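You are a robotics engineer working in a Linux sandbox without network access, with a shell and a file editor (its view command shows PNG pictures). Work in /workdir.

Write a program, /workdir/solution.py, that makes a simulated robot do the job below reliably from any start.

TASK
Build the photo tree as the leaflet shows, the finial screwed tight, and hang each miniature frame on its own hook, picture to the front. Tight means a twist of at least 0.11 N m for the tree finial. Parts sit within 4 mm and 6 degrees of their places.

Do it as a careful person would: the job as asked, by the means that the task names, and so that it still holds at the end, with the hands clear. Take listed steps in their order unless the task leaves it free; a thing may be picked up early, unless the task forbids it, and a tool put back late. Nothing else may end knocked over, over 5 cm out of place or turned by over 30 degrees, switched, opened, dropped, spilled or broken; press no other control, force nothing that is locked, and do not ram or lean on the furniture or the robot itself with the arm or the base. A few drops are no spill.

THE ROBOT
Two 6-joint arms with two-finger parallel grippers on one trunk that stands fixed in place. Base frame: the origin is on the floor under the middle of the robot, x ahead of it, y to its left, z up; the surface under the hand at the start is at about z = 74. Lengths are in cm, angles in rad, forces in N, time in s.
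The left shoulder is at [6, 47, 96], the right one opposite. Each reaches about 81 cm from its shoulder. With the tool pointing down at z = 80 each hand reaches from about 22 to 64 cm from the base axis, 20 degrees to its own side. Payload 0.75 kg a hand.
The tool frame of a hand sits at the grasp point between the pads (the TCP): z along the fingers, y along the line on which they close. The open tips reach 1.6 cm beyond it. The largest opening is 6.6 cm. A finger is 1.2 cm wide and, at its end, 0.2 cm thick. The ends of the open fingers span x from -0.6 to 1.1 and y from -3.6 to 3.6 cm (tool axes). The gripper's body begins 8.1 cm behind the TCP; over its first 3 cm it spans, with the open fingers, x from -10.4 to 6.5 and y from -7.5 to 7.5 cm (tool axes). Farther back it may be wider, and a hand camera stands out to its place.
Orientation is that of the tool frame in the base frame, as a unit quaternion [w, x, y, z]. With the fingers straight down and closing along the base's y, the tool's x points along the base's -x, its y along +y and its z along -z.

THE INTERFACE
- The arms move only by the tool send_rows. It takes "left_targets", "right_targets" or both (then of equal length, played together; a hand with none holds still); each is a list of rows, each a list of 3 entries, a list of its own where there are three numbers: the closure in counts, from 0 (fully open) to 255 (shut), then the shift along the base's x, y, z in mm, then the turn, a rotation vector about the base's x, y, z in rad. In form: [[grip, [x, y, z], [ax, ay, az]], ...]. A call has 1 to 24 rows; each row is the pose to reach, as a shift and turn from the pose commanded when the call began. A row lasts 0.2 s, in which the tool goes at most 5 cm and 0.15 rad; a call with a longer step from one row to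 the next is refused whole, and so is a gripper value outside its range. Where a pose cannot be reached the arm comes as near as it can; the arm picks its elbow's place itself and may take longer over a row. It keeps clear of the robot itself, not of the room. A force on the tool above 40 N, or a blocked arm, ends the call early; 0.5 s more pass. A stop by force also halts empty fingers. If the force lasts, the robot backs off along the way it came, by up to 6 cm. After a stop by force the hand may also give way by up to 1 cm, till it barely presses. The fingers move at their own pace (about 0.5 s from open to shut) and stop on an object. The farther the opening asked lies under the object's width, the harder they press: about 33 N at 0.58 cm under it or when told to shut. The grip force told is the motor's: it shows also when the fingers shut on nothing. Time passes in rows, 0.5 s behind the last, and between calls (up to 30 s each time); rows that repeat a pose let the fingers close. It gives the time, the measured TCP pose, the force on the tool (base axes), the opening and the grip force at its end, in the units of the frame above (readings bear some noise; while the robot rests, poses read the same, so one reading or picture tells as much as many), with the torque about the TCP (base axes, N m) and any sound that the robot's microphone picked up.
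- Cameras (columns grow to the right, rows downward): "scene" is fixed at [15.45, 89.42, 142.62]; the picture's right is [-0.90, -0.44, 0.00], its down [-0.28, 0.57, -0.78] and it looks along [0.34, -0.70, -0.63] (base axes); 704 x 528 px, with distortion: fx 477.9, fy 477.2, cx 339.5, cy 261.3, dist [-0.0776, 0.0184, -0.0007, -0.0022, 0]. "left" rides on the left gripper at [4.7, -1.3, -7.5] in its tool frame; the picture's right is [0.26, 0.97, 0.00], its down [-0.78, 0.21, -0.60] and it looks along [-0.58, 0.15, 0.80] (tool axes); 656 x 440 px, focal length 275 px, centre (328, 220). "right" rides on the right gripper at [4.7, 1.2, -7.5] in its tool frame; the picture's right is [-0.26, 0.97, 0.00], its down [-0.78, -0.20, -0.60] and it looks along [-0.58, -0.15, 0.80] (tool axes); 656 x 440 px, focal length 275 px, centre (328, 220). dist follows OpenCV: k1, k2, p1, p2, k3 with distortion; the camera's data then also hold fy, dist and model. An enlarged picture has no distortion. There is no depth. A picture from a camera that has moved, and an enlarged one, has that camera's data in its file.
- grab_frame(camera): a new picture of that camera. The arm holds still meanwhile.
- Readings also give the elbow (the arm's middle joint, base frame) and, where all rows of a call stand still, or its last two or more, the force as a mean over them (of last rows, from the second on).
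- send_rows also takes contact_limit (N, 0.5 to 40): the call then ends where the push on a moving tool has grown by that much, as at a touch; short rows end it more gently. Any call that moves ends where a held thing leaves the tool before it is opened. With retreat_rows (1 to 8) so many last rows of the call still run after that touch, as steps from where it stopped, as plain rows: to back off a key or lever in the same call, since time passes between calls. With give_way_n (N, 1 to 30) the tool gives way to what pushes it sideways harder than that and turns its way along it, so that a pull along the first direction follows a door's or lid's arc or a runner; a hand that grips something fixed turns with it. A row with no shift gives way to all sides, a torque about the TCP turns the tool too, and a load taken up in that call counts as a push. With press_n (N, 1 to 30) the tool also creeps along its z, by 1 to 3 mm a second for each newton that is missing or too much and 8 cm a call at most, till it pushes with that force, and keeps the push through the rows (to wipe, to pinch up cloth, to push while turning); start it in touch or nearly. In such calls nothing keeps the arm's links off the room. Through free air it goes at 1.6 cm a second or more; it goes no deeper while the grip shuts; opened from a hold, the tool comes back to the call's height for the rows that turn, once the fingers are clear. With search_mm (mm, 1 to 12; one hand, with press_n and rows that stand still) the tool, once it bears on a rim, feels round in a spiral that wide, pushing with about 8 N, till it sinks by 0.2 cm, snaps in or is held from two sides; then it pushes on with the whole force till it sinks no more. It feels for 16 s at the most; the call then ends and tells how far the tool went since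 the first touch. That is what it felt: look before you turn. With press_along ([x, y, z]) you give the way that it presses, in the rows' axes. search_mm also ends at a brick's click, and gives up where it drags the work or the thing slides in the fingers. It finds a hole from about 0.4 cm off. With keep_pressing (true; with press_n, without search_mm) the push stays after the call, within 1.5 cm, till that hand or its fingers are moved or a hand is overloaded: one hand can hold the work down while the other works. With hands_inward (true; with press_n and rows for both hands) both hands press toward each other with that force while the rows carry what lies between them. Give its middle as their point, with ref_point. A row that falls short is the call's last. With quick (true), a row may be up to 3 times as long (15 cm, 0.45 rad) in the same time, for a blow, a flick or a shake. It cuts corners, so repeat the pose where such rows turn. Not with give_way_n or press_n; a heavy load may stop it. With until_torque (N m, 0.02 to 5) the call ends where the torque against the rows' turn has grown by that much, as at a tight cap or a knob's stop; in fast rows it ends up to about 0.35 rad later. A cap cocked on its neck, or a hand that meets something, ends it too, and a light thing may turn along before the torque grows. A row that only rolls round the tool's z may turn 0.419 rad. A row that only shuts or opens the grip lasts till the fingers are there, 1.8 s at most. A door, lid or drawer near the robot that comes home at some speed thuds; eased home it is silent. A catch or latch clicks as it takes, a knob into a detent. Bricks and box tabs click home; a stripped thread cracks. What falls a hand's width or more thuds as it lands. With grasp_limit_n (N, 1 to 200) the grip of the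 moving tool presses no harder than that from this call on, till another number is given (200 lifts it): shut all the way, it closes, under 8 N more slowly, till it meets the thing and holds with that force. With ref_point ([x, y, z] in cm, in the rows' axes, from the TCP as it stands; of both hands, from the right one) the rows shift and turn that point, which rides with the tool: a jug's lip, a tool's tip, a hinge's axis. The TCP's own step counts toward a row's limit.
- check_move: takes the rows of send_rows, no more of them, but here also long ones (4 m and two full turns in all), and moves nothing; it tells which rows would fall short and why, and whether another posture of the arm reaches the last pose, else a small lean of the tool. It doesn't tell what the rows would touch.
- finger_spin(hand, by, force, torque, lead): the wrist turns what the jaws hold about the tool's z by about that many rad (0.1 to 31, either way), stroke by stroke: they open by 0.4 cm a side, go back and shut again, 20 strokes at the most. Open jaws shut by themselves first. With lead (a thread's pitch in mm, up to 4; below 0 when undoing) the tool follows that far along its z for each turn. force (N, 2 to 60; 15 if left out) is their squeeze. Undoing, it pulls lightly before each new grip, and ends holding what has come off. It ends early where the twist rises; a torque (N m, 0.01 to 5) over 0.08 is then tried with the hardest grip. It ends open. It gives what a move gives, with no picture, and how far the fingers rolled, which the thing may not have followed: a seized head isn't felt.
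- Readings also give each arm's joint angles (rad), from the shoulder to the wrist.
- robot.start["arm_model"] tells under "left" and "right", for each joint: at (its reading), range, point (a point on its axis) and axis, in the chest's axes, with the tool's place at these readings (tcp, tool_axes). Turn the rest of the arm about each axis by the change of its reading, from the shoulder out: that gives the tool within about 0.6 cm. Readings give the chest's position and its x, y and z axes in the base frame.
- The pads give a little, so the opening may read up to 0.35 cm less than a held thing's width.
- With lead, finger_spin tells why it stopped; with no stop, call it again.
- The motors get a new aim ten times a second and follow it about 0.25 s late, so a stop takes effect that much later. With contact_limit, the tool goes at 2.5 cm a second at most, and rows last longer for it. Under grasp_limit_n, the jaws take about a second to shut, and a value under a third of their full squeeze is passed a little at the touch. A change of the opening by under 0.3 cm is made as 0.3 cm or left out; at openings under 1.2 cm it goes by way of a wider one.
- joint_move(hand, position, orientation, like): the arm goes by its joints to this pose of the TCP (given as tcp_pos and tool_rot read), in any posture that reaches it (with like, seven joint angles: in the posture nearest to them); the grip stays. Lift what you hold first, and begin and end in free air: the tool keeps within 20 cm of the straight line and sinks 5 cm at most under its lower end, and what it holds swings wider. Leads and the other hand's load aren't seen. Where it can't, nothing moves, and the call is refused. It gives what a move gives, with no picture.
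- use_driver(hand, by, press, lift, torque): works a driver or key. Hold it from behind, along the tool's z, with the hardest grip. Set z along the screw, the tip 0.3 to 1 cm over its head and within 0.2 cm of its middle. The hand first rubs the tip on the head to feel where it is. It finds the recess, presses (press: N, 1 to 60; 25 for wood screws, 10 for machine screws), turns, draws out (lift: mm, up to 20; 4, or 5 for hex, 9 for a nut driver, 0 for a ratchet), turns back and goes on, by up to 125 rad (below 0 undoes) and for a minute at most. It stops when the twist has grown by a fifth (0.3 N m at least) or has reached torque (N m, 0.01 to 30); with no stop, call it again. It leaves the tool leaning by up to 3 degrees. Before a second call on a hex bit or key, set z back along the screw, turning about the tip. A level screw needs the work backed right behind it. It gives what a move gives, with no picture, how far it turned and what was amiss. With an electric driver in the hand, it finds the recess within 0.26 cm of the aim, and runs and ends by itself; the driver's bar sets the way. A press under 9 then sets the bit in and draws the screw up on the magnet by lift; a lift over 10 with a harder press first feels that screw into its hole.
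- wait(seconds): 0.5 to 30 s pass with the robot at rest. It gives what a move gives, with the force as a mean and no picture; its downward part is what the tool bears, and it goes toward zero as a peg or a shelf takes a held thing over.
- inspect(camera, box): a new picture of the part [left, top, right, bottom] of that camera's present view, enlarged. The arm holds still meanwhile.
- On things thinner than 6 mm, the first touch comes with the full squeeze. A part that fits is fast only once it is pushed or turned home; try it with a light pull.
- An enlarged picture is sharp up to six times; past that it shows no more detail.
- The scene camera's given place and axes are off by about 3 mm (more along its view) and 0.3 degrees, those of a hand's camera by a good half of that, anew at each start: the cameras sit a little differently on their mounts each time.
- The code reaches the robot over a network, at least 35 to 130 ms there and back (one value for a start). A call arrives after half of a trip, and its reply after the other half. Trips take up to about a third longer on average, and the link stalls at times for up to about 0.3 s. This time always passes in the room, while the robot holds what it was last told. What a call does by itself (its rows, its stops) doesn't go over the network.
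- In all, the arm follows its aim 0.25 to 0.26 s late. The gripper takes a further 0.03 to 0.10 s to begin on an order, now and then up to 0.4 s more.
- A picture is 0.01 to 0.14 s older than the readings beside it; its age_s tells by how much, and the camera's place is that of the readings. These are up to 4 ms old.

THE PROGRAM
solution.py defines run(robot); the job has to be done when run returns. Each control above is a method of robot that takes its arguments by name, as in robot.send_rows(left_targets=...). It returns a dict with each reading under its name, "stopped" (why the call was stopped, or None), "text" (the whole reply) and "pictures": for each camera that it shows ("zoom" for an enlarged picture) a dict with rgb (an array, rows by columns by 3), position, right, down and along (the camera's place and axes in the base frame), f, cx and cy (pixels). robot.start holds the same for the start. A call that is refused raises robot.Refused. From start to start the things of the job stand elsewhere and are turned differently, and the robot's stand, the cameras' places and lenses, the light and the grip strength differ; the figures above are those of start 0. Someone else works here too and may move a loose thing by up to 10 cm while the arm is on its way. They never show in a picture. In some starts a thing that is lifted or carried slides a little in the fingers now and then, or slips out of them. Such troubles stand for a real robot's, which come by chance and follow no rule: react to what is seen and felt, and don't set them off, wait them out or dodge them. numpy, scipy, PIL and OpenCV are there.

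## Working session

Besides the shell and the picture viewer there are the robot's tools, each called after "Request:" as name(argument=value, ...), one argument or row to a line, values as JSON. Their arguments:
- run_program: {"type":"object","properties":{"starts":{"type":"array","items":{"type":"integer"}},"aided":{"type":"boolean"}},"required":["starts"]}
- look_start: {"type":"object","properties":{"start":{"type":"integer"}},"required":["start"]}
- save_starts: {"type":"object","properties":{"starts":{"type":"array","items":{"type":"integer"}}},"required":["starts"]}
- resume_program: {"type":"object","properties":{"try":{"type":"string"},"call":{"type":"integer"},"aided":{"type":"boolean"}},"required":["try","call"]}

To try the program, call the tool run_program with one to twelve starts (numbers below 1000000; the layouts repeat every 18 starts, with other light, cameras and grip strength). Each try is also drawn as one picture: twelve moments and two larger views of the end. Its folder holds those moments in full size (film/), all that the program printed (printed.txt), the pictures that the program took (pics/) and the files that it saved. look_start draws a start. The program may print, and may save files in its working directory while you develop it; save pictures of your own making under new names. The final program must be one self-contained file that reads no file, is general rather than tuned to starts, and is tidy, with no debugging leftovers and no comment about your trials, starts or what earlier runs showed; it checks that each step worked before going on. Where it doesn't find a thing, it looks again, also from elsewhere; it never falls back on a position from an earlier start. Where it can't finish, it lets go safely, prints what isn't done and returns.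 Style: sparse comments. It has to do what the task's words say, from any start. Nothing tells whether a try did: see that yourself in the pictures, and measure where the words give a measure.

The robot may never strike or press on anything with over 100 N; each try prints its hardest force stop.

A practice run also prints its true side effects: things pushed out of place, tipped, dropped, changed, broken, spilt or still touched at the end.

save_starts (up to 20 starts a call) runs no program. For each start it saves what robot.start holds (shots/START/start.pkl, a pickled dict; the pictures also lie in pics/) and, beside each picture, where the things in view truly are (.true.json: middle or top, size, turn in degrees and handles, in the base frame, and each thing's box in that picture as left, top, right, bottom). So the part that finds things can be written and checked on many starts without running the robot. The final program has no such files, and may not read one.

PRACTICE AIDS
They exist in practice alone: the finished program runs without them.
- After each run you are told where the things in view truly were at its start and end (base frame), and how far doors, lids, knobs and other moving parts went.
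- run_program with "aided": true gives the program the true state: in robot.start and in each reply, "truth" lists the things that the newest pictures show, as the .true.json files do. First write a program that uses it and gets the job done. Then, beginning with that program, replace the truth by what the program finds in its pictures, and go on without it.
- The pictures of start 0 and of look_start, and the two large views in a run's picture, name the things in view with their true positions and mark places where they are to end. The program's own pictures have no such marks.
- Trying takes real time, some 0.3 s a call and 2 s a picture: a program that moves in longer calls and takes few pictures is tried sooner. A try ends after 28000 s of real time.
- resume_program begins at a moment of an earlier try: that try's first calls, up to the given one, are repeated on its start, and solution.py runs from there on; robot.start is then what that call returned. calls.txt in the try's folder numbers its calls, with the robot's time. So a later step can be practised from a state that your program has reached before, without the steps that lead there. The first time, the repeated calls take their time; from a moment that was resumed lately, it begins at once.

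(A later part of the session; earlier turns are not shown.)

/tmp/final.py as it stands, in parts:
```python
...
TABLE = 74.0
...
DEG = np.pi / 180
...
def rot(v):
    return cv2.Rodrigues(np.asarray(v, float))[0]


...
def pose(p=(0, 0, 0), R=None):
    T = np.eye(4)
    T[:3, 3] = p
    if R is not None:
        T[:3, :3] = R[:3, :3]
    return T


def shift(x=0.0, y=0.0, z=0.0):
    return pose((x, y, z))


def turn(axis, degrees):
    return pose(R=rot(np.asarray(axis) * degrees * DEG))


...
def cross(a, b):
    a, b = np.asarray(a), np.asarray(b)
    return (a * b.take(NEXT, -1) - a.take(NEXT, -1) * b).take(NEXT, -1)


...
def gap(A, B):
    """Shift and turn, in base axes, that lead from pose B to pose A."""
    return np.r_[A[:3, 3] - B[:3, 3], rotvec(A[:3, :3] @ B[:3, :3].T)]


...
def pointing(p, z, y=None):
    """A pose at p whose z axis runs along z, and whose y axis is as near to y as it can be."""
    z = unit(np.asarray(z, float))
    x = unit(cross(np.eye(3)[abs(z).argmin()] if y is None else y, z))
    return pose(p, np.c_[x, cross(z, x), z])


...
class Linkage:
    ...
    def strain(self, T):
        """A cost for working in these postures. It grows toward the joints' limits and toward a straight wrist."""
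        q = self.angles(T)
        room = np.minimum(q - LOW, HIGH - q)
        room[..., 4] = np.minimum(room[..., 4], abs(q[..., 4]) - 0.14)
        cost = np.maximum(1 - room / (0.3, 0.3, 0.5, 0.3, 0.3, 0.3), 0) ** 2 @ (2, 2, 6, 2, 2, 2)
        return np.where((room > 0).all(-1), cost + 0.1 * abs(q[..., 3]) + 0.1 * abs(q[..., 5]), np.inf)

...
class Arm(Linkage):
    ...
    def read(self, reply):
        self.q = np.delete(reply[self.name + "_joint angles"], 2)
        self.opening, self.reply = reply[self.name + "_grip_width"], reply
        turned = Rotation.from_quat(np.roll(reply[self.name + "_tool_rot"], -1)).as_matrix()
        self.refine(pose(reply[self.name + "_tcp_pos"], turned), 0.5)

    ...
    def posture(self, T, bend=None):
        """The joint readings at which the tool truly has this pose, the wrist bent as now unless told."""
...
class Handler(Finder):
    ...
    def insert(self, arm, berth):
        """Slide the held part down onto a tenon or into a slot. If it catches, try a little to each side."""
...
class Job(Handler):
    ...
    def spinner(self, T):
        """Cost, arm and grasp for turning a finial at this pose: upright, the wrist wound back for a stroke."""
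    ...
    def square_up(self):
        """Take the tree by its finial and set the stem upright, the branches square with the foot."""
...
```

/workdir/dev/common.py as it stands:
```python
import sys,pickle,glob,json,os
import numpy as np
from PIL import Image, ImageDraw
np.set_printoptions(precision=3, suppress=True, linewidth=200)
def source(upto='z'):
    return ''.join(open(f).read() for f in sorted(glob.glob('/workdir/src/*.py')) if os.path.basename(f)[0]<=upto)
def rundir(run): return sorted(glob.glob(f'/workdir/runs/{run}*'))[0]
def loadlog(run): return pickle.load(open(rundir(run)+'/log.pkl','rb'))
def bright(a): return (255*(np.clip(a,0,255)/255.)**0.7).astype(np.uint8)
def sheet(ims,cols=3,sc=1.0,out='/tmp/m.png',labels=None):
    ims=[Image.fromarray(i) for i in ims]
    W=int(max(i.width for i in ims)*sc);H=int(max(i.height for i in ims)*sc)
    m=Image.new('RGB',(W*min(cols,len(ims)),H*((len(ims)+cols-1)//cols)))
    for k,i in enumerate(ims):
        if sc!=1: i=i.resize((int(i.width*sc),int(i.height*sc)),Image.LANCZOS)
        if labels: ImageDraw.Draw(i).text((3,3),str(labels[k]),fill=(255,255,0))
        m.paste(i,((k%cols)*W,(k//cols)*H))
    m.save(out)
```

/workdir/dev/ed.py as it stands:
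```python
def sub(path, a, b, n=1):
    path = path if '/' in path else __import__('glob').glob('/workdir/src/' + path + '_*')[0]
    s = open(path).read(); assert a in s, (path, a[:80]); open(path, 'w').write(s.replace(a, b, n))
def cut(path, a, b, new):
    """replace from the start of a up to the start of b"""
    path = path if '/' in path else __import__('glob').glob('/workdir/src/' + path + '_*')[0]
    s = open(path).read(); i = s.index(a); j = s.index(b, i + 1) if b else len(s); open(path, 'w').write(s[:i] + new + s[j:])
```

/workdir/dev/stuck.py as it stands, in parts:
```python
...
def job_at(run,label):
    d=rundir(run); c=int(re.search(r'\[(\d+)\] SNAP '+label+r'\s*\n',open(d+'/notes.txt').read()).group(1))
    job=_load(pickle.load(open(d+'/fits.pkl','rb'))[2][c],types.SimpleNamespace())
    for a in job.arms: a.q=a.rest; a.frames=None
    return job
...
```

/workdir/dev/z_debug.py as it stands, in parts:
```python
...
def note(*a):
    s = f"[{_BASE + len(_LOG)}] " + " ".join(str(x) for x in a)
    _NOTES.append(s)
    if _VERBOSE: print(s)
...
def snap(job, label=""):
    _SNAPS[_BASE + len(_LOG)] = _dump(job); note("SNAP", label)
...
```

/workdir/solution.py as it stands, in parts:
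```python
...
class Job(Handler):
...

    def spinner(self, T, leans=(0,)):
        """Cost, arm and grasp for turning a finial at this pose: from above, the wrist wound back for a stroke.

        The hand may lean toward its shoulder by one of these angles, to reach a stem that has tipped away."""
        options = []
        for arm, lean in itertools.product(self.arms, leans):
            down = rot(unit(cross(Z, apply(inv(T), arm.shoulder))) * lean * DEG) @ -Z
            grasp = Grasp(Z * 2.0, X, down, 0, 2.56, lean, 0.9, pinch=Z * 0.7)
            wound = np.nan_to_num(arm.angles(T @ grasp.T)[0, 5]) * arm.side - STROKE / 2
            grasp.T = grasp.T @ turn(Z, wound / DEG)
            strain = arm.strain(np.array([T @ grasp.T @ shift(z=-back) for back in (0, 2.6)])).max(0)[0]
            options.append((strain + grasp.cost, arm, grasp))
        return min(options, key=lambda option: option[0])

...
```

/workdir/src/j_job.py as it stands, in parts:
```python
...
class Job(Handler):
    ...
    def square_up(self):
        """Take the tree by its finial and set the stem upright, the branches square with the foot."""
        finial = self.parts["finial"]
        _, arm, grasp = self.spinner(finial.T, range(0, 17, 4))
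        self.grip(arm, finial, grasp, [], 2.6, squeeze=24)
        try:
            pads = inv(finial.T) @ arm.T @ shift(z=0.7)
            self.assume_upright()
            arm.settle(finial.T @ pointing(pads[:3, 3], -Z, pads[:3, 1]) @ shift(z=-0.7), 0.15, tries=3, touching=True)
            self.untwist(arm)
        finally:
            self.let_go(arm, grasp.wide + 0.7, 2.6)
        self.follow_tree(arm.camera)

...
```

View /tmp/m.png

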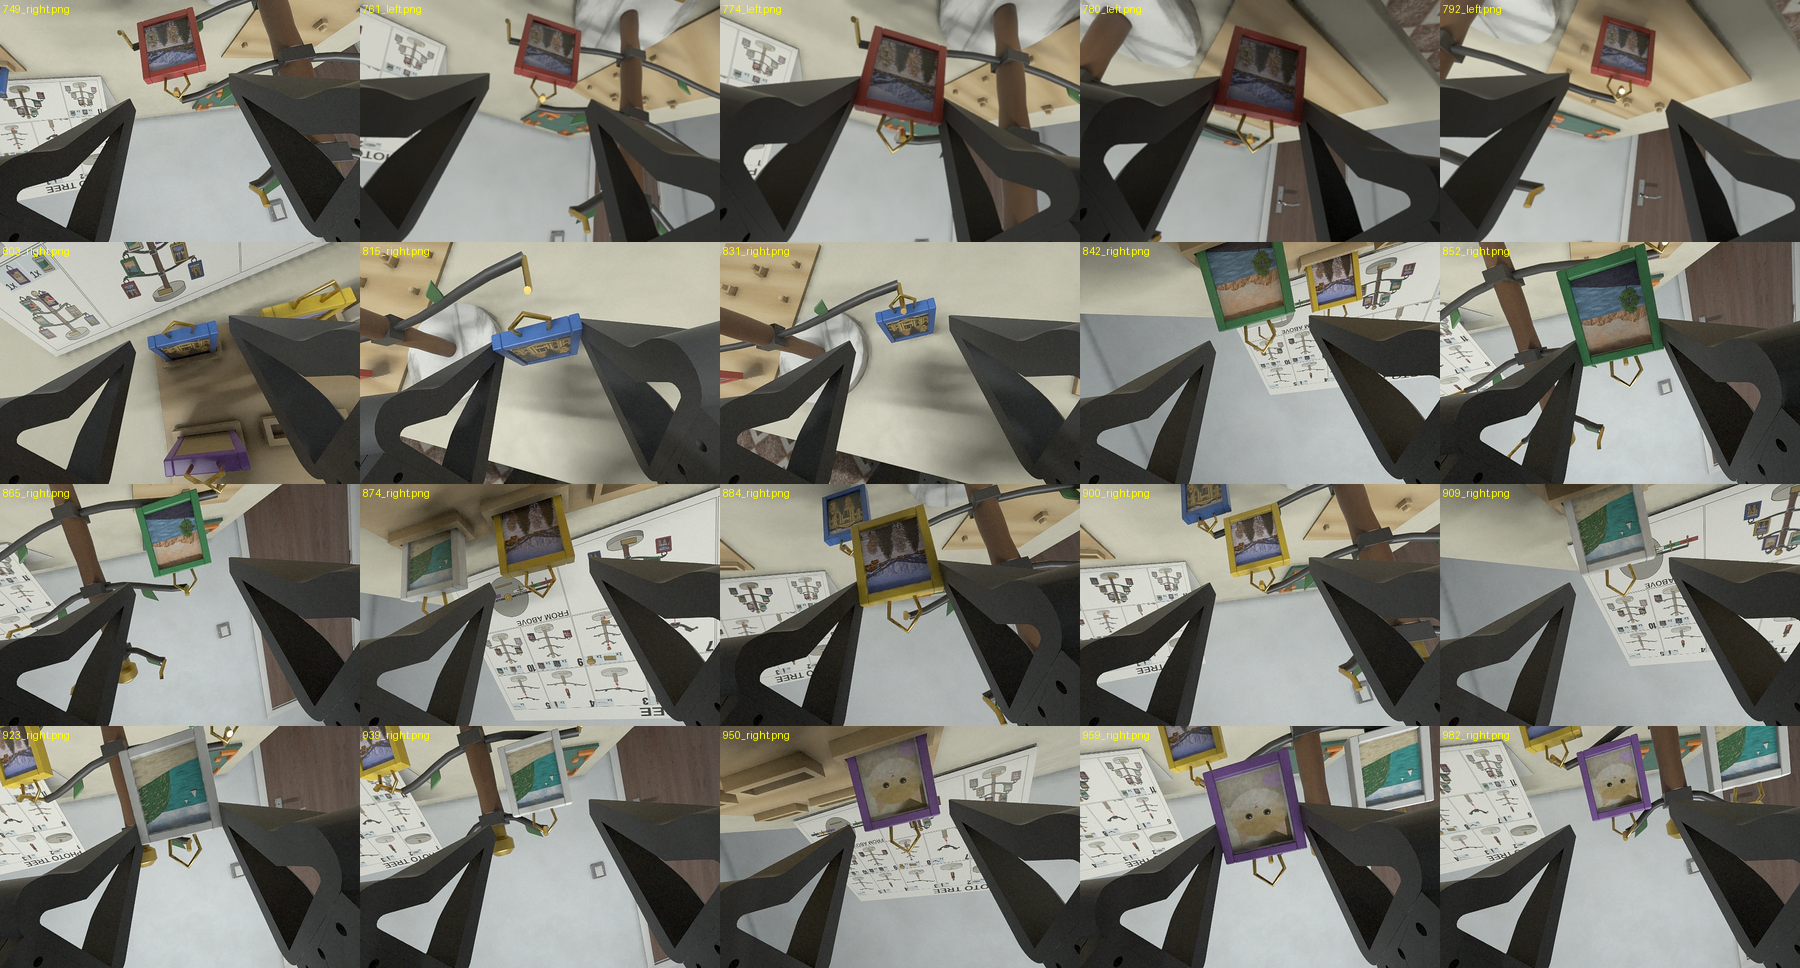

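```bash
cd /workdir; python3 - <<'E'
import sys; sys.path.insert(0,'dev')
from ed import *
sub('j','range(0, 17, 4)','range(0, 25, 4)')
E
cat > /tmp/t1.py <<'E'
exec(open('/workdir/dev/stuck.py').read())
job=job_at('046_start55','finial')
for base in ((38.3,8.4),(36.0,3.6),(41.5,10.7),(36.1,7.1)):
    out=[]
    for d in range(0,360,45):
        way=rot(Z*d*DEG)@X
        T=pose(np.r_[base,98.5]+3.2*way)@pose(R=rot(cross(Z,way)*13*DEG))@turn(Z,-70)
        c0=job.spinner(T)[0]
        c,arm,g=job.spinner(T,range(0,25,4))
        up=pose((*base,98.5))@turn(Z,-70)@pointing(Z*2,-Z,g.T[:3,1])@shift(z=-0.7)
        out.append(f"{c0:.1f}/{c-g.cost:.1f}{arm.name[0]}{g.cost:.0f}>{arm.strain(up)[0]:.1f}")
    print(base,out)
E
python3 /tmp/t1.py; python3 dev/final.py
```

```text
(38.3, 8.4) ['inf/3.4l8>0.2', '0.2/0.2l0>0.2', '0.2/0.2l0>0.2', '0.2/0.2l0>0.2', '0.2/0.2l0>0.2', '0.7/0.7l0>0.2', 'inf/2.4r8>inf', 'inf/2.3l16>0.2']
(36.0, 3.6) ['inf/3.8l12>0.6', '0.7/0.7l0>0.6', '0.2/0.2l0>0.6', '0.2/0.2l0>0.6', '0.2/0.2l0>0.6', '0.2/0.2r0>inf', '0.4/0.4r0>inf', 'inf/0.9r12>inf']
(41.5, 10.7) ['inf/1.6l12>0.2', '0.5/0.5l0>0.2', '0.2/0.2l0>0.2', '0.2/0.2l0>0.2', '0.2/0.2l0>0.2', '0.6/0.6l0>0.2', 'inf/1.8l12>0.2', 'inf/3.7l16>0.2']
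(36.1, 7.1) ['inf/1.7l8>0.2', '0.2/0.2l0>0.2', '0.2/0.2l0>0.2', '0.2/0.2l0>0.2', '0.2/0.2l0>0.2', '0.8/0.8l0>0.2', 'inf/1.4r4>inf', 'inf/1.6l16>0.2']
unused local foot_grasps {'part'}
used once run
used once __str__
attrs never read set()
undefined set()
2570 lines, longest 145
```

```bash
cd /workdir; python3 - <<'E'
import sys; sys.path.insert(0,'dev')
from ed import *
sub('j','def spinner(self, T, leans=(0,)):','def spinner(self, T, arms=None, leans=(0,)):')
sub('j','itertools.product(self.arms, leans)','itertools.product(arms or self.arms, leans)')
sub('j','''        _, arm, grasp = self.spinner(finial.T, range(0, 25, 4))
''','''        _, arm, _ = self.spinner(self.foot.T @ shift(z=finial.T[2, 3] - TABLE))
        _, _, grasp = self.spinner(finial.T, [arm], range(0, 25, 4))
''')
E
sed -i 's/job.spinner(T,range(0,25,4))/job.spinner(T,[job.spinner(pose((*base,98.5)))[1]],range(0,25,4))/' /tmp/t1.py; python3 /tmp/t1.py
cat > /tmp/t4.py <<'E'
exec(open('/workdir/dev/stuck.py').read())
job=job_at('046_start67','inspected')
calls=[]
job.grip=lambda arm,part,grasp,*a,**k: (setattr(arm,'q',arm.posture(part.T@grasp.T,0)),setattr(arm,'frames',None),print('grip',arm.name,grasp.cost))
for a in job.arms: a.settle=lambda T,*b,a=a,**k: print('settle',mm(gap(T,a.T)),np.round(T[:3,2],2),np.round(T[:3,3],1))
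job.untwist=lambda arm: print('untwist'); job.let_go=lambda *a: print('let go'); job.follow_tree=lambda *a: None
job.square_up()
E
python3 /tmp/t4.py; python3 dev/final.py; cp solution.py /tmp/solution_054.py; cp -r src /tmp/src_054; grep -c "#D\|note(\|snap(" solution.py
```

```text
(38.3, 8.4) ['inf/3.4l8>0.2', '0.2/0.2l0>0.2', '0.2/0.2l0>0.2', '0.2/0.2l0>0.2', '0.2/0.2l0>0.2', '0.7/0.7l0>0.2', 'inf/1.8l12>0.2', 'inf/2.3l16>0.2']
(36.0, 3.6) ['inf/3.8l12>0.6', '0.7/0.7l0>0.6', '0.2/0.2l0>0.6', '0.2/0.2l0>0.6', '0.2/0.2l0>0.6', '0.2/3.7l4>0.6', '0.4/1.1l20>0.6', 'inf/4.4l20>0.6']
(41.5, 10.7) ['inf/1.6l12>0.2', '0.5/0.5l0>0.2', '0.2/0.2l0>0.2', '0.2/0.2l0>0.2', '0.2/0.2l0>0.2', '0.6/0.6l0>0.2', 'inf/1.8l12>0.2', 'inf/3.7l16>0.2']
(36.1, 7.1) ['inf/1.7l8>0.2', '0.2/0.2l0>0.2', '0.2/0.2l0>0.2', '0.2/0.2l0>0.2', '0.2/0.2l0>0.2', '0.8/0.8l0>0.2', 'inf/1.7l12>0.2', 'inf/1.6l16>0.2']
grip left 0
settle [ 32.7 -16.    0.6   5.3  10.8  -0.2] [-0.01 -0.01 -1.  ] [ 37.2   8.1 101.2]
untwist
let go
unused local foot_grasps {'part'}
used once run
used once __str__
attrs never read set()
undefined set()
2571 lines, longest 145
0
```

Request:
run_program(
  starts=[116,92,95,98,100,106,109,112,114,119,121,122],
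)

```text
start 116: the program ran to its end; ended at 1261 s after 943 calls; force stops 0; side effects: none; picture: runs/054_start116/film.png
truly, at the start (base frame, cm): plain trunk piece middle [53.7, 27.2, 79.1], turned -84.0 degrees; long branch middle [41.2, 44.6, 77.5], turned 6.0 degrees; plain trunk piece middle [46.7, 26.5, 79.1], turned -84.0 degrees; middle branch middle [45.9, 39.1, 77.5], turned 6.0 degrees; threaded trunk piece middle [39.8, 25.7, 78.8], turned -84.0 degrees; short branch middle [62.5, 24.2, 75.7], turned 39.0 degrees; title plate middle [33.9, -22.7, 76.0], turned -101.0 degrees; red miniature frame middle [42.3, -24.3, 78.6], turned -101.0 degrees; blue miniature frame middle [52.1, -17.6, 78.6], turned -101.0 degrees; green miniature frame middle [40.8, -32.4, 78.6], turned -101.0 degrees; yellow miniature frame middle [50.6, -25.8, 78.6], turned -101.0 degrees; white miniature frame middle [49.1, -34.0, 78.6], turned -101.0 degrees; purple miniature frame middle [43.8, -16.1, 78.6], turned -101.0 degrees; tree finial middle [33.7, 33.9, 76.1], turned -176.0 degrees; tree foot middle [45.0, 7.0, 75.8], turned -90.0 degrees; miniature board middle [41.3, -24.1, 74.8], turned -101.0 degrees
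truly, at the end (base frame, cm): plain trunk piece middle [38.1, 8.3, 88.0], turned -70.0 degrees; long branch middle [37.3, 8.1, 84.0], turned -71.0 degrees; plain trunk piece middle [38.1, 8.4, 80.5], turned -70.0 degrees; middle branch middle [37.3, 8.1, 91.5], turned -73.0 degrees; threaded trunk piece middle [38.1, 8.3, 95.2], turned -68.0 degrees; short branch middle [37.2, 8.0, 99.0], turned -71.0 degrees; title plate middle [34.3, 6.9, 76.6], turned -70.0 degrees; red miniature frame middle [32.4, 21.1, 81.5], turned -71.0 degrees; blue miniature frame middle [41.5, -5.3, 81.5], turned -71.0 degrees; green miniature frame middle [33.9, 17.0, 89.0], turned -72.0 degrees; yellow miniature frame middle [39.5, -1.2, 89.0], turned -76.0 degrees; white miniature frame middle [35.2, 12.6, 96.5], turned -72.0 degrees; purple miniature frame middle [38.5, 3.2, 96.5], turned -72.0 degrees; tree finial middle [38.1, 8.3, 100.0], turned -112.0 degrees; miniature board middle [41.2, -24.2, 74.8], turned -100.0 degrees; branch board middle [42.2, 35.5, 75.4], turned -84.0 degrees
Recovering after 4 steps: stopped in row 4 (left hand): the held thing left the tool; the commanded pose is now the measured one

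start 92: the program ran to its end; ended at 1559 s after 1099 calls; force stops 0; side effects: none; picture: runs/054_start92/film.png
truly, at the start (base frame, cm): plain trunk piece middle [54.3, 17.1, 79.1], turned -95.0 degrees; long branch middle [48.8, 40.2, 76.2], turned -11.0 degrees; plain trunk piece middle [47.4, 17.7, 79.1], turned -95.0 degrees; middle branch middle [48.9, 30.2, 77.5], turned -5.0 degrees; threaded trunk piece middle [40.4, 18.3, 78.8], turned -95.0 degrees; short branch middle [55.1, 6.3, 75.7], turned -174.0 degrees; title plate middle [39.1, -37.4, 76.0], turned -101.0 degrees; red miniature frame middle [47.5, -39.0, 78.6], turned -101.0 degrees; blue miniature frame middle [57.4, -32.4, 78.6], turned -101.0 degrees; green miniature frame middle [45.9, -47.1, 78.6], turned -101.0 degrees; yellow miniature frame middle [55.8, -40.6, 78.6], turned -101.0 degrees; white miniature frame middle [54.3, -48.7, 78.6], turned -101.0 degrees; purple miniature frame middle [49.0, -30.8, 78.6], turned -101.0 degrees; tree finial middle [36.4, 22.9, 76.1], turned -116.0 degrees; miniature board middle [46.5, -38.8, 74.8], turned -101.0 degrees; tree foot middle [50.0, -8.0, 75.8], turned -90.0 degrees
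truly, at the end (base frame, cm): plain trunk piece middle [38.1, 7.5, 88.0], turned -68.0 degrees; long branch middle [37.3, 7.2, 84.0], turned -70.0 degrees; plain trunk piece middle [38.1, 7.5, 80.5], turned -70.0 degrees; middle branch middle [37.3, 7.2, 91.5], turned -71.0 degrees; threaded trunk piece middle [38.1, 7.5, 95.2], turned -66.0 degrees; short branch middle [37.3, 7.2, 99.0], turned -69.0 degrees; title plate middle [34.2, 6.1, 76.6], turned -70.0 degrees; red miniature frame middle [32.1, 20.2, 81.5], turned -71.0 degrees; blue miniature frame middle [41.8, -6.1, 81.5], turned -70.0 degrees; green miniature frame middle [33.8, 16.1, 89.0], turned -70.0 degrees; yellow miniature frame middle [39.9, -1.9, 89.0], turned -71.0 degrees; white miniature frame middle [35.2, 11.7, 96.5], turned -68.0 degrees; purple miniature frame middle [38.7, 2.3, 96.5], turned -69.0 degrees; tree finial middle [38.1, 7.5, 100.0], turned -177.0 degrees; miniature board middle [46.3, -38.8, 74.8], turned -101.0 degrees; branch board middle [44.7, 27.4, 75.4], turned -95.0 degrees

start 95: the program ran to its end; ended at 1414 s after 998 calls; force stops 0; side effects: none; picture: runs/054_start95/film.png
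truly, at the start (base frame, cm): plain trunk piece middle [56.4, 26.9, 79.1], turned -85.0 degrees; long branch middle [44.4, 44.6, 77.5], turned 5.0 degrees; plain trunk piece middle [49.4, 26.4, 79.1], turned -85.0 degrees; middle branch middle [48.9, 39.0, 77.5], turned 5.0 degrees; threaded trunk piece middle [42.4, 25.8, 78.8], turned -85.0 degrees; short branch middle [65.3, 15.6, 75.7], turned 45.0 degrees; title plate middle [39.2, -31.8, 76.0], turned -93.0 degrees; red miniature frame middle [47.7, -32.2, 78.6], turned -93.0 degrees; blue miniature frame middle [56.5, -24.3, 78.6], turned -93.0 degrees; green miniature frame middle [47.3, -40.5, 78.6], turned -93.0 degrees; yellow miniature frame middle [56.2, -32.6, 78.6], turned -93.0 degrees; white miniature frame middle [55.8, -40.9, 78.6], turned -93.0 degrees; purple miniature frame middle [48.0, -23.9, 78.6], turned -93.0 degrees; tree finial middle [43.1, 33.4, 76.1], turned 168.0 degrees; tree foot middle [50.0, 2.0, 75.8], turned -90.0 degrees; miniature board middle [46.7, -32.1, 74.8], turned -93.0 degrees
truly, at the end (base frame, cm): plain trunk piece middle [38.0, 8.3, 80.5], turned -71.0 degrees; long branch middle [37.2, 8.0, 84.0], turned -71.0 degrees; plain trunk piece middle [38.1, 8.3, 88.0], turned -71.0 degrees; middle branch middle [37.2, 8.0, 91.5], turned -73.0 degrees; threaded trunk piece middle [38.1, 8.3, 95.2], turned -70.0 degrees; short branch middle [37.2, 8.0, 99.0], turned -73.0 degrees; title plate middle [34.1, 7.0, 76.6], turned -71.0 degrees; red miniature frame middle [32.5, 21.2, 81.5], turned -72.0 degrees; blue miniature frame middle [41.5, -5.3, 81.5], turned -71.0 degrees; green miniature frame middle [34.0, 17.0, 89.0], turned -70.0 degrees; yellow miniature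 frame middle [39.5, -1.2, 89.0], turned -74.0 degrees; white miniature frame middle [35.5, 12.7, 96.5], turned -74.0 degrees; purple miniature frame middle [38.3, 3.1, 96.5], turned -73.0 degrees; tree finial middle [38.0, 8.3, 100.0], turned 167.0 degrees; branch board middle [45.1, 35.6, 75.4], turned -85.0 degrees; tree foot middle [38.1, 8.3, 75.8], turned -71.0 degrees

start 98: the program ran to its end; ended at 1513 s after 1071 calls; force stops 0; side effects: none; picture: runs/054_start98/film.png
truly, at the start (base frame, cm): plain trunk piece middle [53.7, 27.2, 79.1], turned -84.0 degrees; long branch middle [41.2, 44.6, 77.5], turned 6.0 degrees; plain trunk piece middle [46.7, 26.5, 79.1], turned -84.0 degrees; middle branch middle [45.9, 39.1, 77.5], turned 6.0 degrees; threaded trunk piece middle [39.8, 25.7, 78.8], turned -84.0 degrees; short branch middle [62.5, 24.2, 75.7], turned 39.0 degrees; title plate middle [33.9, -22.7, 76.0], turned -101.0 degrees; red miniature frame middle [42.3, -24.3, 78.6], turned -101.0 degrees; blue miniature frame middle [52.1, -17.6, 78.6], turned -101.0 degrees; green miniature frame middle [40.8, -32.4, 78.6], turned -101.0 degrees; yellow miniature frame middle [50.6, -25.8, 78.6], turned -101.0 degrees; white miniature frame middle [49.1, -34.0, 78.6], turned -101.0 degrees; purple miniature frame middle [43.8, -16.1, 78.6], turned -101.0 degrees; tree finial middle [33.7, 33.9, 76.1], turned -176.0 degrees; tree foot middle [45.0, 7.0, 75.8], turned -90.0 degrees; branch board middle [42.2, 35.5, 75.4], turned -84.0 degrees
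truly, at the end (base frame, cm): plain trunk piece middle [37.8, 8.7, 80.5], turned -69.0 degrees; long branch middle [37.0, 8.4, 84.0], turned -69.0 degrees; plain trunk piece middle [37.8, 8.7, 88.0], turned -72.0 degrees; middle branch middle [37.0, 8.4, 91.5], turned -73.0 degrees; threaded trunk piece middle [37.8, 8.7, 95.2], turned -69.0 degrees; short branch middle [37.0, 8.4, 99.0], turned -71.0 degrees; title plate middle [33.8, 7.3, 76.6], turned 110.0 degrees; red miniature frame middle [31.7, 21.3, 81.5], turned -69.0 degrees; blue miniature frame middle [41.6, -4.9, 81.5], turned -69.0 degrees; green miniature frame middle [33.6, 17.3, 89.0], turned -71.0 degrees; yellow miniature frame middle [39.4, -0.8, 89.0], turned -73.0 degrees; white miniature frame middle [34.9, 13.0, 96.5], turned -70.0 degrees; purple miniature frame middle [38.4, 3.6, 96.5], turned -71.0 degrees; tree finial middle [37.8, 8.7, 100.0], turned 58.0 degrees; miniature board middle [41.2, -24.0, 74.8], turned -101.0 degrees; branch board middle [42.2, 35.6, 75.4], turned -84.0 degrees
Recovering after 7 steps: the plate has to be found again

start 100: the program ran to its end; ended at 1327 s after 976 calls; force stops 0; side effects: none; picture: runs/054_start100/film.png
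truly, at the start (base frame, cm): plain trunk piece middle [55.8, 28.4, 79.1], turned -94.0 degrees; long branch middle [46.2, 50.2, 76.3], turned -33.0 degrees; plain trunk piece middle [48.8, 28.9, 79.1], turned -94.0 degrees; middle branch middle [38.2, 34.8, 76.3], turned 175.0 degrees; threaded trunk piece middle [41.8, 29.5, 78.8], turned -94.0 degrees; short branch middle [57.3, 22.4, 75.7], turned 169.0 degrees; title plate middle [36.6, -31.4, 76.0], turned -95.0 degrees; red miniature frame middle [45.0, -32.2, 78.6], turned -95.0 degrees; blue miniature frame middle [54.2, -24.7, 78.6], turned -95.0 degrees; green miniature frame middle [44.3, -40.5, 78.6], turned -95.0 degrees; yellow miniature frame middle [53.5, -32.9, 78.6], turned -95.0 degrees; white miniature frame middle [52.8, -41.2, 78.6], turned -95.0 degrees; purple miniature frame middle [45.8, -23.9, 78.6], turned -95.0 degrees; tree finial middle [36.2, 21.6, 75.5], turned 67.0 degrees; miniature board middle [44.0, -32.1, 74.8], turned -95.0 degrees; tree leaflet middle [72.1, -24.0, 87.3], turned -94.0 degrees
truly, at the end (base frame, cm): plain trunk piece middle [38.3, 8.3, 88.0], turned -70.0 degrees; long branch middle [37.5, 8.0, 84.0], turned -70.0 degrees; plain trunk piece middle [38.3, 8.3, 80.5], turned -70.0 degrees; middle branch middle [37.4, 8.0, 91.5], turned -72.0 degrees; threaded trunk piece middle [38.3, 8.3, 95.2], turned -68.0 degrees; short branch middle [37.4, 8.0, 99.0], turned -71.0 degrees; title plate middle [34.3, 6.9, 76.6], turned -70.0 degrees; red miniature frame middle [32.4, 21.1, 81.5], turned -70.0 degrees; blue miniature frame middle [41.8, -5.3, 81.5], turned -70.0 degrees; green miniature frame middle [33.8, 16.8, 89.0], turned -70.0 degrees; yellow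 miniature frame middle [40.0, -1.1, 89.0], turned -71.0 degrees; white miniature frame middle [35.2, 12.6, 96.5], turned -71.0 degrees; purple miniature frame middle [38.5, 3.1, 96.5], turned -71.0 degrees; tree finial middle [38.2, 8.3, 100.0], turned 7.0 degrees; miniature board middle [44.4, -32.0, 74.8], turned -95.0 degrees; branch board middle [46.1, 38.6, 75.4], turned -95.0 degrees

start 106: the program ran to its end; ended at 1446 s after 1063 calls; force stops 0; side effects: none; picture: runs/054_start106/film.png
truly, at the start (base frame, cm): plain trunk piece middle [52.9, 39.8, 79.1], turned -88.0 degrees; long branch middle [29.5, 56.8, 76.3], turned -86.0 degrees; plain trunk piece middle [45.9, 39.6, 79.1], turned -88.0 degrees; middle branch middle [46.0, 52.2, 77.5], turned 2.0 degrees; threaded trunk piece middle [38.9, 39.3, 78.8], turned -88.0 degrees; short branch middle [58.7, 35.2, 75.8], turned 89.0 degrees; title plate middle [31.3, -15.7, 76.0], turned -95.0 degrees; red miniature frame middle [39.7, -16.5, 78.6], turned -95.0 degrees; blue miniature frame middle [48.9, -8.9, 78.6], turned -95.0 degrees; green miniature frame middle [39.0, -24.7, 78.6], turned -95.0 degrees; yellow miniature frame middle [48.2, -17.2, 78.6], turned -95.0 degrees; white miniature frame middle [47.5, -25.5, 78.6], turned -95.0 degrees; purple miniature frame middle [40.5, -8.2, 78.6], turned -95.0 degrees; tree finial middle [31.3, 37.8, 76.1], turned 107.0 degrees; miniature board middle [38.8, -16.4, 74.8], turned -95.0 degrees; tree foot middle [45.0, 12.0, 75.8], turned -90.0 degrees
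truly, at the end (base frame, cm): plain trunk piece middle [37.4, 13.0, 80.5], turned -71.0 degrees; long branch middle [36.5, 12.7, 84.0], turned -68.0 degrees; plain trunk piece middle [37.4, 13.0, 88.0], turned -67.0 degrees; middle branch middle [36.5, 12.7, 91.5], turned -70.0 degrees; threaded trunk piece middle [37.4, 13.0, 95.2], turned -65.0 degrees; short branch middle [36.5, 12.7, 99.0], turned -68.0 degrees; title plate middle [33.4, 11.6, 76.6], turned -70.0 degrees; red miniature frame middle [30.9, 25.5, 81.5], turned -68.0 degrees; blue miniature frame middle [41.6, -0.4, 81.5], turned -68.0 degrees; green miniature frame middle [32.7, 21.4, 89.0], turned -72.0 degrees; yellow miniature frame middle [39.3, 3.6, 89.0], turned -70.0 degrees; white miniature frame middle [34.4, 17.2, 96.5], turned -67.0 degrees; purple miniature frame middle [38.0, 7.8, 96.5], turned -68.0 degrees; tree finial middle [37.4, 13.0, 100.0], turned 116.0 degrees; branch board middle [42.1, 48.9, 75.4], turned -88.0 degrees; miniature board middle [38.8, -16.3, 74.8], turned -95.0 degrees

start 109: the program ran to its end; ended at 1179 s after 843 calls; force stops 0; side effects: none; picture: runs/054_start109/film.png
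truly, at the start (base frame, cm): plain trunk piece middle [51.2, 30.7, 79.1], turned -95.0 degrees; long branch middle [44.5, 53.9, 76.3], turned 160.0 degrees; plain trunk piece middle [44.2, 31.3, 79.1], turned -95.0 degrees; middle branch middle [45.8, 43.8, 77.5], turned -5.0 degrees; threaded trunk piece middle [37.3, 31.9, 78.8], turned -95.0 degrees; short branch middle [49.5, 19.1, 75.7], turned -167.0 degrees; title plate middle [33.6, -25.5, 76.0], turned -95.0 degrees; red miniature frame middle [42.1, -26.2, 78.6], turned -95.0 degrees; blue miniature frame middle [51.3, -18.7, 78.6], turned -95.0 degrees; green miniature frame middle [41.4, -34.5, 78.6], turned -95.0 degrees; yellow miniature frame middle [50.6, -27.0, 78.6], turned -95.0 degrees; white miniature frame middle [49.8, -35.3, 78.6], turned -95.0 degrees; purple miniature frame middle [42.8, -18.0, 78.6], turned -95.0 degrees; tree finial middle [33.2, 39.6, 76.1], turned -61.0 degrees; miniature board middle [41.1, -26.1, 74.8], turned -95.0 degrees; tree foot middle [45.0, 7.0, 75.8], turned -90.0 degrees
truly, at the end (base frame, cm): plain trunk piece middle [38.3, 8.6, 80.5], turned -73.0 degrees; long branch middle [37.4, 8.4, 84.0], turned -72.0 degrees; plain trunk piece middle [38.3, 8.6, 88.0], turned -69.0 degrees; middle branch middle [37.4, 8.3, 91.5], turned -70.0 degrees; threaded trunk piece middle [38.3, 8.6, 95.2], turned -67.0 degrees; short branch middle [37.4, 8.3, 99.0], turned -70.0 degrees; title plate middle [34.3, 7.3, 76.6], turned -70.0 degrees; red miniature frame middle [33.0, 21.6, 81.5], turned -73.0 degrees; blue miniature frame middle [41.3, -5.1, 81.5], turned -72.0 degrees; green miniature frame middle [33.7, 17.1, 89.0], turned -71.0 degrees; yellow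 miniature frame middle [40.2, -0.7, 89.0], turned -70.0 degrees; white miniature frame middle [35.3, 12.9, 96.5], turned -71.0 degrees; purple miniature frame middle [38.6, 3.4, 96.5], turned -70.0 degrees; tree finial middle [38.2, 8.6, 100.0], turned -46.0 degrees; branch board middle [41.5, 41.0, 75.4], turned -95.0 degrees; miniature board middle [41.0, -26.3, 74.8], turned -95.0 degrees

start 112: the program ran to its end; ended at 1296 s after 885 calls; force stops 0; side effects: none; picture: runs/054_start112/film.png
truly, at the start (base frame, cm): plain trunk piece middle [49.8, 17.4, 79.1], turned -96.0 degrees; long branch middle [41.1, 36.9, 77.5], turned -6.0 degrees; plain trunk piece middle [42.8, 18.1, 79.1], turned -96.0 degrees; middle branch middle [44.5, 30.6, 77.5], turned -6.0 degrees; threaded trunk piece middle [35.8, 18.7, 78.8], turned -96.0 degrees; short branch middle [48.4, 24.1, 77.5], turned -6.0 degrees; title plate middle [33.6, -40.5, 76.0], turned -86.0 degrees; red miniature frame middle [42.1, -39.9, 78.6], turned -86.0 degrees; blue miniature frame middle [50.0, -31.0, 78.6], turned -86.0 degrees; green miniature frame middle [42.7, -48.2, 78.6], turned -86.0 degrees; yellow miniature frame middle [50.6, -39.3, 78.6], turned -86.0 degrees; white miniature frame middle [51.1, -47.6, 78.6], turned -86.0 degrees; purple miniature frame middle [41.5, -31.6, 78.6], turned -86.0 degrees; tree finial middle [27.7, 21.8, 76.1], turned 52.0 degrees; tree foot middle [45.0, -8.0, 75.8], turned -90.0 degrees; miniature board middle [41.1, -40.0, 74.8], turned -86.0 degrees
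truly, at the end (base frame, cm): plain trunk piece middle [36.2, 6.0, 80.5], turned -70.0 degrees; long branch middle [35.3, 5.7, 84.0], turned -70.0 degrees; plain trunk piece middle [36.1, 6.0, 88.0], turned -70.0 degrees; middle branch middle [35.3, 5.7, 91.5], turned -72.0 degrees; threaded trunk piece middle [36.1, 6.0, 95.2], turned -70.0 degrees; short branch middle [35.3, 5.7, 99.0], turned -72.0 degrees; title plate middle [32.2, 4.6, 76.6], turned -70.0 degrees; red miniature frame middle [30.4, 18.9, 81.5], turned -71.0 degrees; blue miniature frame middle [39.7, -7.6, 81.5], turned -70.0 degrees; green miniature frame middle [31.8, 14.6, 89.0], turned -72.0 degrees; yellow miniature frame middle [37.9, -3.4, 89.0], turned -72.0 degrees; white miniature frame middle [33.2, 10.3, 96.5], turned -73.0 degrees; purple miniature frame middle [36.2, 0.8, 96.5], turned -73.0 degrees; tree finial middle [36.1, 6.0, 100.0], turned -18.0 degrees; branch board middle [40.2, 27.9, 75.4], turned -96.0 degrees; miniature board middle [41.3, -40.1, 74.8], turned -86.0 degrees

start 114: the program ran to its end; ended at 1554 s after 1067 calls; force stops 0; side effects: none; picture: runs/054_start114/film.png
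truly, at the start (base frame, cm): plain trunk piece middle [62.6, 17.3, 79.1], turned -94.0 degrees; long branch middle [53.5, 36.6, 77.5], turned -4.0 degrees; plain trunk piece middle [55.6, 17.8, 79.1], turned -94.0 degrees; middle branch middle [57.0, 30.3, 77.5], turned -4.0 degrees; threaded trunk piece middle [48.6, 18.3, 78.8], turned -94.0 degrees; short branch middle [68.7, 11.5, 75.7], turned 97.0 degrees; title plate middle [42.7, -35.6, 76.0], turned -87.0 degrees; red miniature frame middle [51.2, -35.2, 78.6], turned -87.0 degrees; blue miniature frame middle [59.3, -26.6, 78.6], turned -87.0 degrees; green miniature frame middle [51.5, -43.5, 78.6], turned -87.0 degrees; yellow miniature frame middle [59.6, -34.9, 78.6], turned -87.0 degrees; white miniature frame middle [60.0, -43.1, 78.6], turned -87.0 degrees; purple miniature frame middle [50.8, -27.0, 78.6], turned -87.0 degrees; tree finial middle [39.8, 19.7, 76.1], turned 14.0 degrees; tree foot middle [55.0, -3.0, 75.8], turned -90.0 degrees; branch board middle [52.8, 27.5, 75.4], turned -94.0 degrees
truly, at the end (base frame, cm): plain trunk piece middle [37.6, 8.2, 88.0], turned -69.0 degrees; long branch middle [36.7, 8.0, 84.0], turned -71.0 degrees; plain trunk piece middle [37.6, 8.2, 80.5], turned -72.0 degrees; middle branch middle [36.7, 7.9, 91.5], turned -70.0 degrees; threaded trunk piece middle [37.5, 8.2, 95.2], turned -69.0 degrees; short branch middle [36.7, 7.9, 99.0], turned -70.0 degrees; title plate middle [33.5, 7.0, 76.6], turned 108.0 degrees; red miniature frame middle [32.1, 21.2, 81.5], turned -72.0 degrees; blue miniature frame middle [40.7, -5.5, 81.5], turned -73.0 degrees; green miniature frame middle [33.2, 16.8, 89.0], turned -71.0 degrees; yellow miniature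 frame middle [39.5, -1.1, 89.0], turned -71.0 degrees; white miniature frame middle [34.7, 12.5, 96.5], turned -70.0 degrees; purple miniature frame middle [38.0, 3.1, 96.5], turned -70.0 degrees; tree finial middle [37.5, 8.2, 100.0], turned -86.0 degrees; miniature board middle [50.2, -35.5, 74.8], turned -87.0 degrees; tree foot middle [37.5, 8.2, 75.8], turned -73.0 degrees
Recovering after 2 steps: stopped in row 7 (left hand): the held thing left the tool; the commanded pose is now the measured one
Recovering after 2 steps: stopped in row 1 (left hand): the held thing left the tool; the commanded pose is now the measured one
Recovering after 3 steps: stopped in row 6 (left hand): the held thing left the tool; the commanded pose is now the measured one
Recovering after 7 steps: the plate has to be found again

start 119: the program ran to its end; ended at 1312 s after 980 calls; force stops 0; side effects: none; picture: runs/054_start119/film.png
truly, at the start (base frame, cm): plain trunk piece middle [54.9, 20.9, 79.1], turned -93.0 degrees; long branch middle [45.3, 40.0, 77.5], turned -3.0 degrees; plain trunk piece middle [47.9, 21.2, 79.1], turned -93.0 degrees; middle branch middle [49.0, 33.8, 77.5], turned -3.0 degrees; threaded trunk piece middle [40.9, 21.6, 78.8], turned -93.0 degrees; short branch middle [61.4, 20.2, 75.7], turned -78.0 degrees; title plate middle [37.8, -32.5, 76.0], turned -96.0 degrees; red miniature frame middle [46.2, -33.3, 78.6], turned -96.0 degrees; blue miniature frame middle [55.5, -26.0, 78.6], turned -96.0 degrees; green miniature frame middle [45.4, -41.6, 78.6], turned -96.0 degrees; yellow miniature frame middle [54.7, -34.2, 78.6], turned -96.0 degrees; white miniature frame middle [53.9, -42.5, 78.6], turned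 -96.0 degrees; purple miniature frame middle [47.1, -25.1, 78.6], turned -96.0 degrees; tree finial middle [50.9, 15.3, 75.5], turned -173.0 degrees; tree foot middle [50.0, -3.0, 75.8], turned -90.0 degrees; branch board middle [44.9, 30.9, 75.4], turned -93.0 degrees
truly, at the end (base frame, cm): plain trunk piece middle [38.0, 8.6, 88.0], turned -71.0 degrees; long branch middle [37.1, 8.3, 84.0], turned -71.0 degrees; plain trunk piece middle [38.0, 8.6, 80.5], turned -71.0 degrees; middle branch middle [37.1, 8.2, 91.5], turned -71.0 degrees; threaded trunk piece middle [37.9, 8.5, 95.2], turned -70.0 degrees; short branch middle [37.1, 8.3, 99.0], turned -73.0 degrees; title plate middle [34.0, 7.2, 76.6], turned -70.0 degrees; red miniature frame middle [32.1, 21.3, 81.5], turned -70.0 degrees; blue miniature frame middle [41.4, -5.1, 81.5], turned -71.0 degrees; green miniature frame middle [33.6, 17.0, 89.0], turned -71.0 degrees; yellow miniature frame middle [39.9, -0.9, 89.0], turned -72.0 degrees; white miniature frame middle [35.3, 13.0, 96.5], turned -73.0 degrees; purple miniature frame middle [38.1, 3.4, 96.5], turned -73.0 degrees; tree finial middle [37.9, 8.5, 100.0], turned 40.0 degrees; branch board middle [44.9, 30.9, 75.4], turned -93.0 degrees; miniature board middle [45.5, -33.4, 74.8], turned -96.0 degrees

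start 121: the program ran to its end; ended at 1374 s after 971 calls; force stops 0; side effects: none; picture: runs/054_start121/film.png
truly, at the start (base frame, cm): plain trunk piece middle [60.1, 19.2, 79.1], turned -95.0 degrees; long branch middle [50.0, 45.6, 75.0], turned -174.0 degrees; plain trunk piece middle [53.1, 19.8, 79.1], turned -95.0 degrees; middle branch middle [54.7, 32.4, 77.5], turned -5.0 degrees; threaded trunk piece middle [46.1, 20.4, 78.8], turned -95.0 degrees; short branch middle [68.3, 20.8, 75.0], turned 80.0 degrees; title plate middle [42.1, -40.6, 76.0], turned -93.0 degrees; red miniature frame middle [50.6, -41.0, 78.6], turned -93.0 degrees; blue miniature frame middle [59.5, -33.1, 78.6], turned -93.0 degrees; green miniature frame middle [50.2, -49.3, 78.6], turned -93.0 degrees; yellow miniature frame middle [59.1, -41.4, 78.6], turned -93.0 degrees; white miniature frame middle [58.7, -49.7, 78.6], turned -93.0 degrees; purple miniature frame middle [51.0, -32.7, 78.6], turned -93.0 degrees; tree finial middle [41.4, 21.2, 76.1], turned -152.0 degrees; miniature board middle [49.6, -41.0, 74.8], turned -93.0 degrees; tree foot middle [55.0, -8.0, 75.8], turned -90.0 degrees
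truly, at the end (base frame, cm): plain trunk piece middle [36.2, 7.3, 80.5], turned -70.0 degrees; long branch middle [35.4, 6.9, 84.0], turned -69.0 degrees; plain trunk piece middle [36.2, 7.3, 88.0], turned -67.0 degrees; middle branch middle [35.4, 7.0, 91.5], turned -70.0 degrees; threaded trunk piece middle [36.2, 7.2, 95.2], turned -67.0 degrees; short branch middle [35.3, 6.9, 99.0], turned -70.0 degrees; title plate middle [32.2, 5.9, 76.6], turned -70.0 degrees; red miniature frame middle [29.9, 19.9, 81.5], turned -69.0 degrees; blue miniature frame middle [40.0, -6.3, 81.5], turned -69.0 degrees; green miniature frame middle [31.8, 15.8, 89.0], turned -71.0 degrees; yellow miniature frame middle [38.2, -2.1, 89.0], turned -70.0 degrees; white miniature frame middle [33.2, 11.5, 96.5], turned -69.0 degrees; purple miniature frame middle [36.6, 2.1, 96.5], turned -70.0 degrees; tree finial middle [36.2, 7.2, 100.0], turned 78.0 degrees; miniature board middle [49.8, -41.0, 74.8], turned -92.0 degrees; branch board middle [50.4, 29.6, 75.4], turned -95.0 degrees
Recovering after 0 steps: stopped in row 8 (right hand): the held thing left the tool; the commanded pose is now the measured one

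start 122: the program ran to its end; ended at 1544 s after 1129 calls; force stops 0; side effects: none; picture: runs/054_start122/film.png
truly, at the start (base frame, cm): plain trunk piece middle [65.2, 16.2, 79.1], turned -101.0 degrees; long branch middle [58.4, 36.4, 77.5], turned -11.0 degrees; plain trunk piece middle [58.3, 17.5, 79.1], turned -101.0 degrees; middle branch middle [61.2, 29.8, 77.5], turned -11.0 degrees; threaded trunk piece middle [51.4, 18.8, 78.8], turned -101.0 degrees; short branch middle [64.5, 23.0, 77.5], turned -11.0 degrees; title plate middle [47.9, -38.0, 76.0], turned -91.0 degrees; red miniature frame middle [56.4, -38.1, 78.6], turned -91.0 degrees; blue miniature frame middle [65.0, -29.9, 78.6], turned -91.0 degrees; green miniature frame middle [56.3, -46.4, 78.6], turned -91.0 degrees; yellow miniature frame middle [64.9, -38.2, 78.6], turned -91.0 degrees; white miniature frame middle [64.8, -46.5, 78.6], turned -91.0 degrees; purple miniature frame middle [56.5, -29.8, 78.6], turned -91.0 degrees; tree finial middle [48.6, 24.9, 76.1], turned -147.0 degrees; miniature board middle [55.4, -38.1, 74.8], turned -91.0 degrees; tree foot middle [60.0, -3.0, 75.8], turned -90.0 degrees
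truly, at the end (base frame, cm): plain trunk piece middle [41.1, 8.9, 80.5], turned -63.0 degrees; long branch middle [40.3, 8.5, 84.0], turned -64.0 degrees; plain trunk piece middle [41.1, 8.9, 88.0], turned -61.0 degrees; middle branch middle [40.4, 8.5, 91.5], turned -63.0 degrees; threaded trunk piece middle [41.1, 8.9, 95.2], turned -60.0 degrees; short branch middle [40.3, 8.5, 99.0], turned -62.0 degrees; title plate middle [37.4, 7.1, 76.6], turned -62.0 degrees; red miniature frame middle [33.7, 20.9, 81.5], turned -63.0 degrees; blue miniature frame middle [46.3, -4.1, 81.5], turned -64.0 degrees; green miniature frame middle [35.7, 16.8, 89.0], turned -63.0 degrees; yellow miniature frame middle [44.5, 0.0, 89.0], turned -62.0 degrees; white miniature frame middle [37.8, 12.8, 96.5], turned -63.0 degrees; purple miniature frame middle [42.2, 3.8, 96.5], turned -63.0 degrees; tree finial middle [41.1, 8.9, 100.0], turned -138.0 degrees; tree foot middle [41.2, 9.0, 75.8], turned -62.0 degrees
Recovering after 3 steps: stopped in row 8 (left hand): the held thing left the tool; the commanded pose is now the measured one
```

```bash
cd /workdir; cat > /tmp/s2.py <<'E'
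import sys; sys.path.insert(0,'dev')
from common import *
n=lambda f:int(os.path.basename(f).split('_')[0])
ims=[];lab=[]
for s in (98,114):
    d=f'runs/054_start{s}'
    fs=sorted(glob.glob(d+'/pics/*zoom.png'),key=n)
    first=min(n(f) for f in glob.glob(d+'/pics/*right.png') if n(f)>200)
    fs=[f for f in fs if first<=n(f)<=first+110]
    fs=fs[::max(1,len(fs)//21)][:21]
    ims+=[bright(np.array(Image.open(f).convert('RGB'))) for f in fs]; lab+=[f'{s} '+os.path.basename(f) for f in fs]
sheet(ims,7,0.4,'/tmp/m.png',lab)
E
python3 /tmp/s2.py
```

```text
(no output)
```

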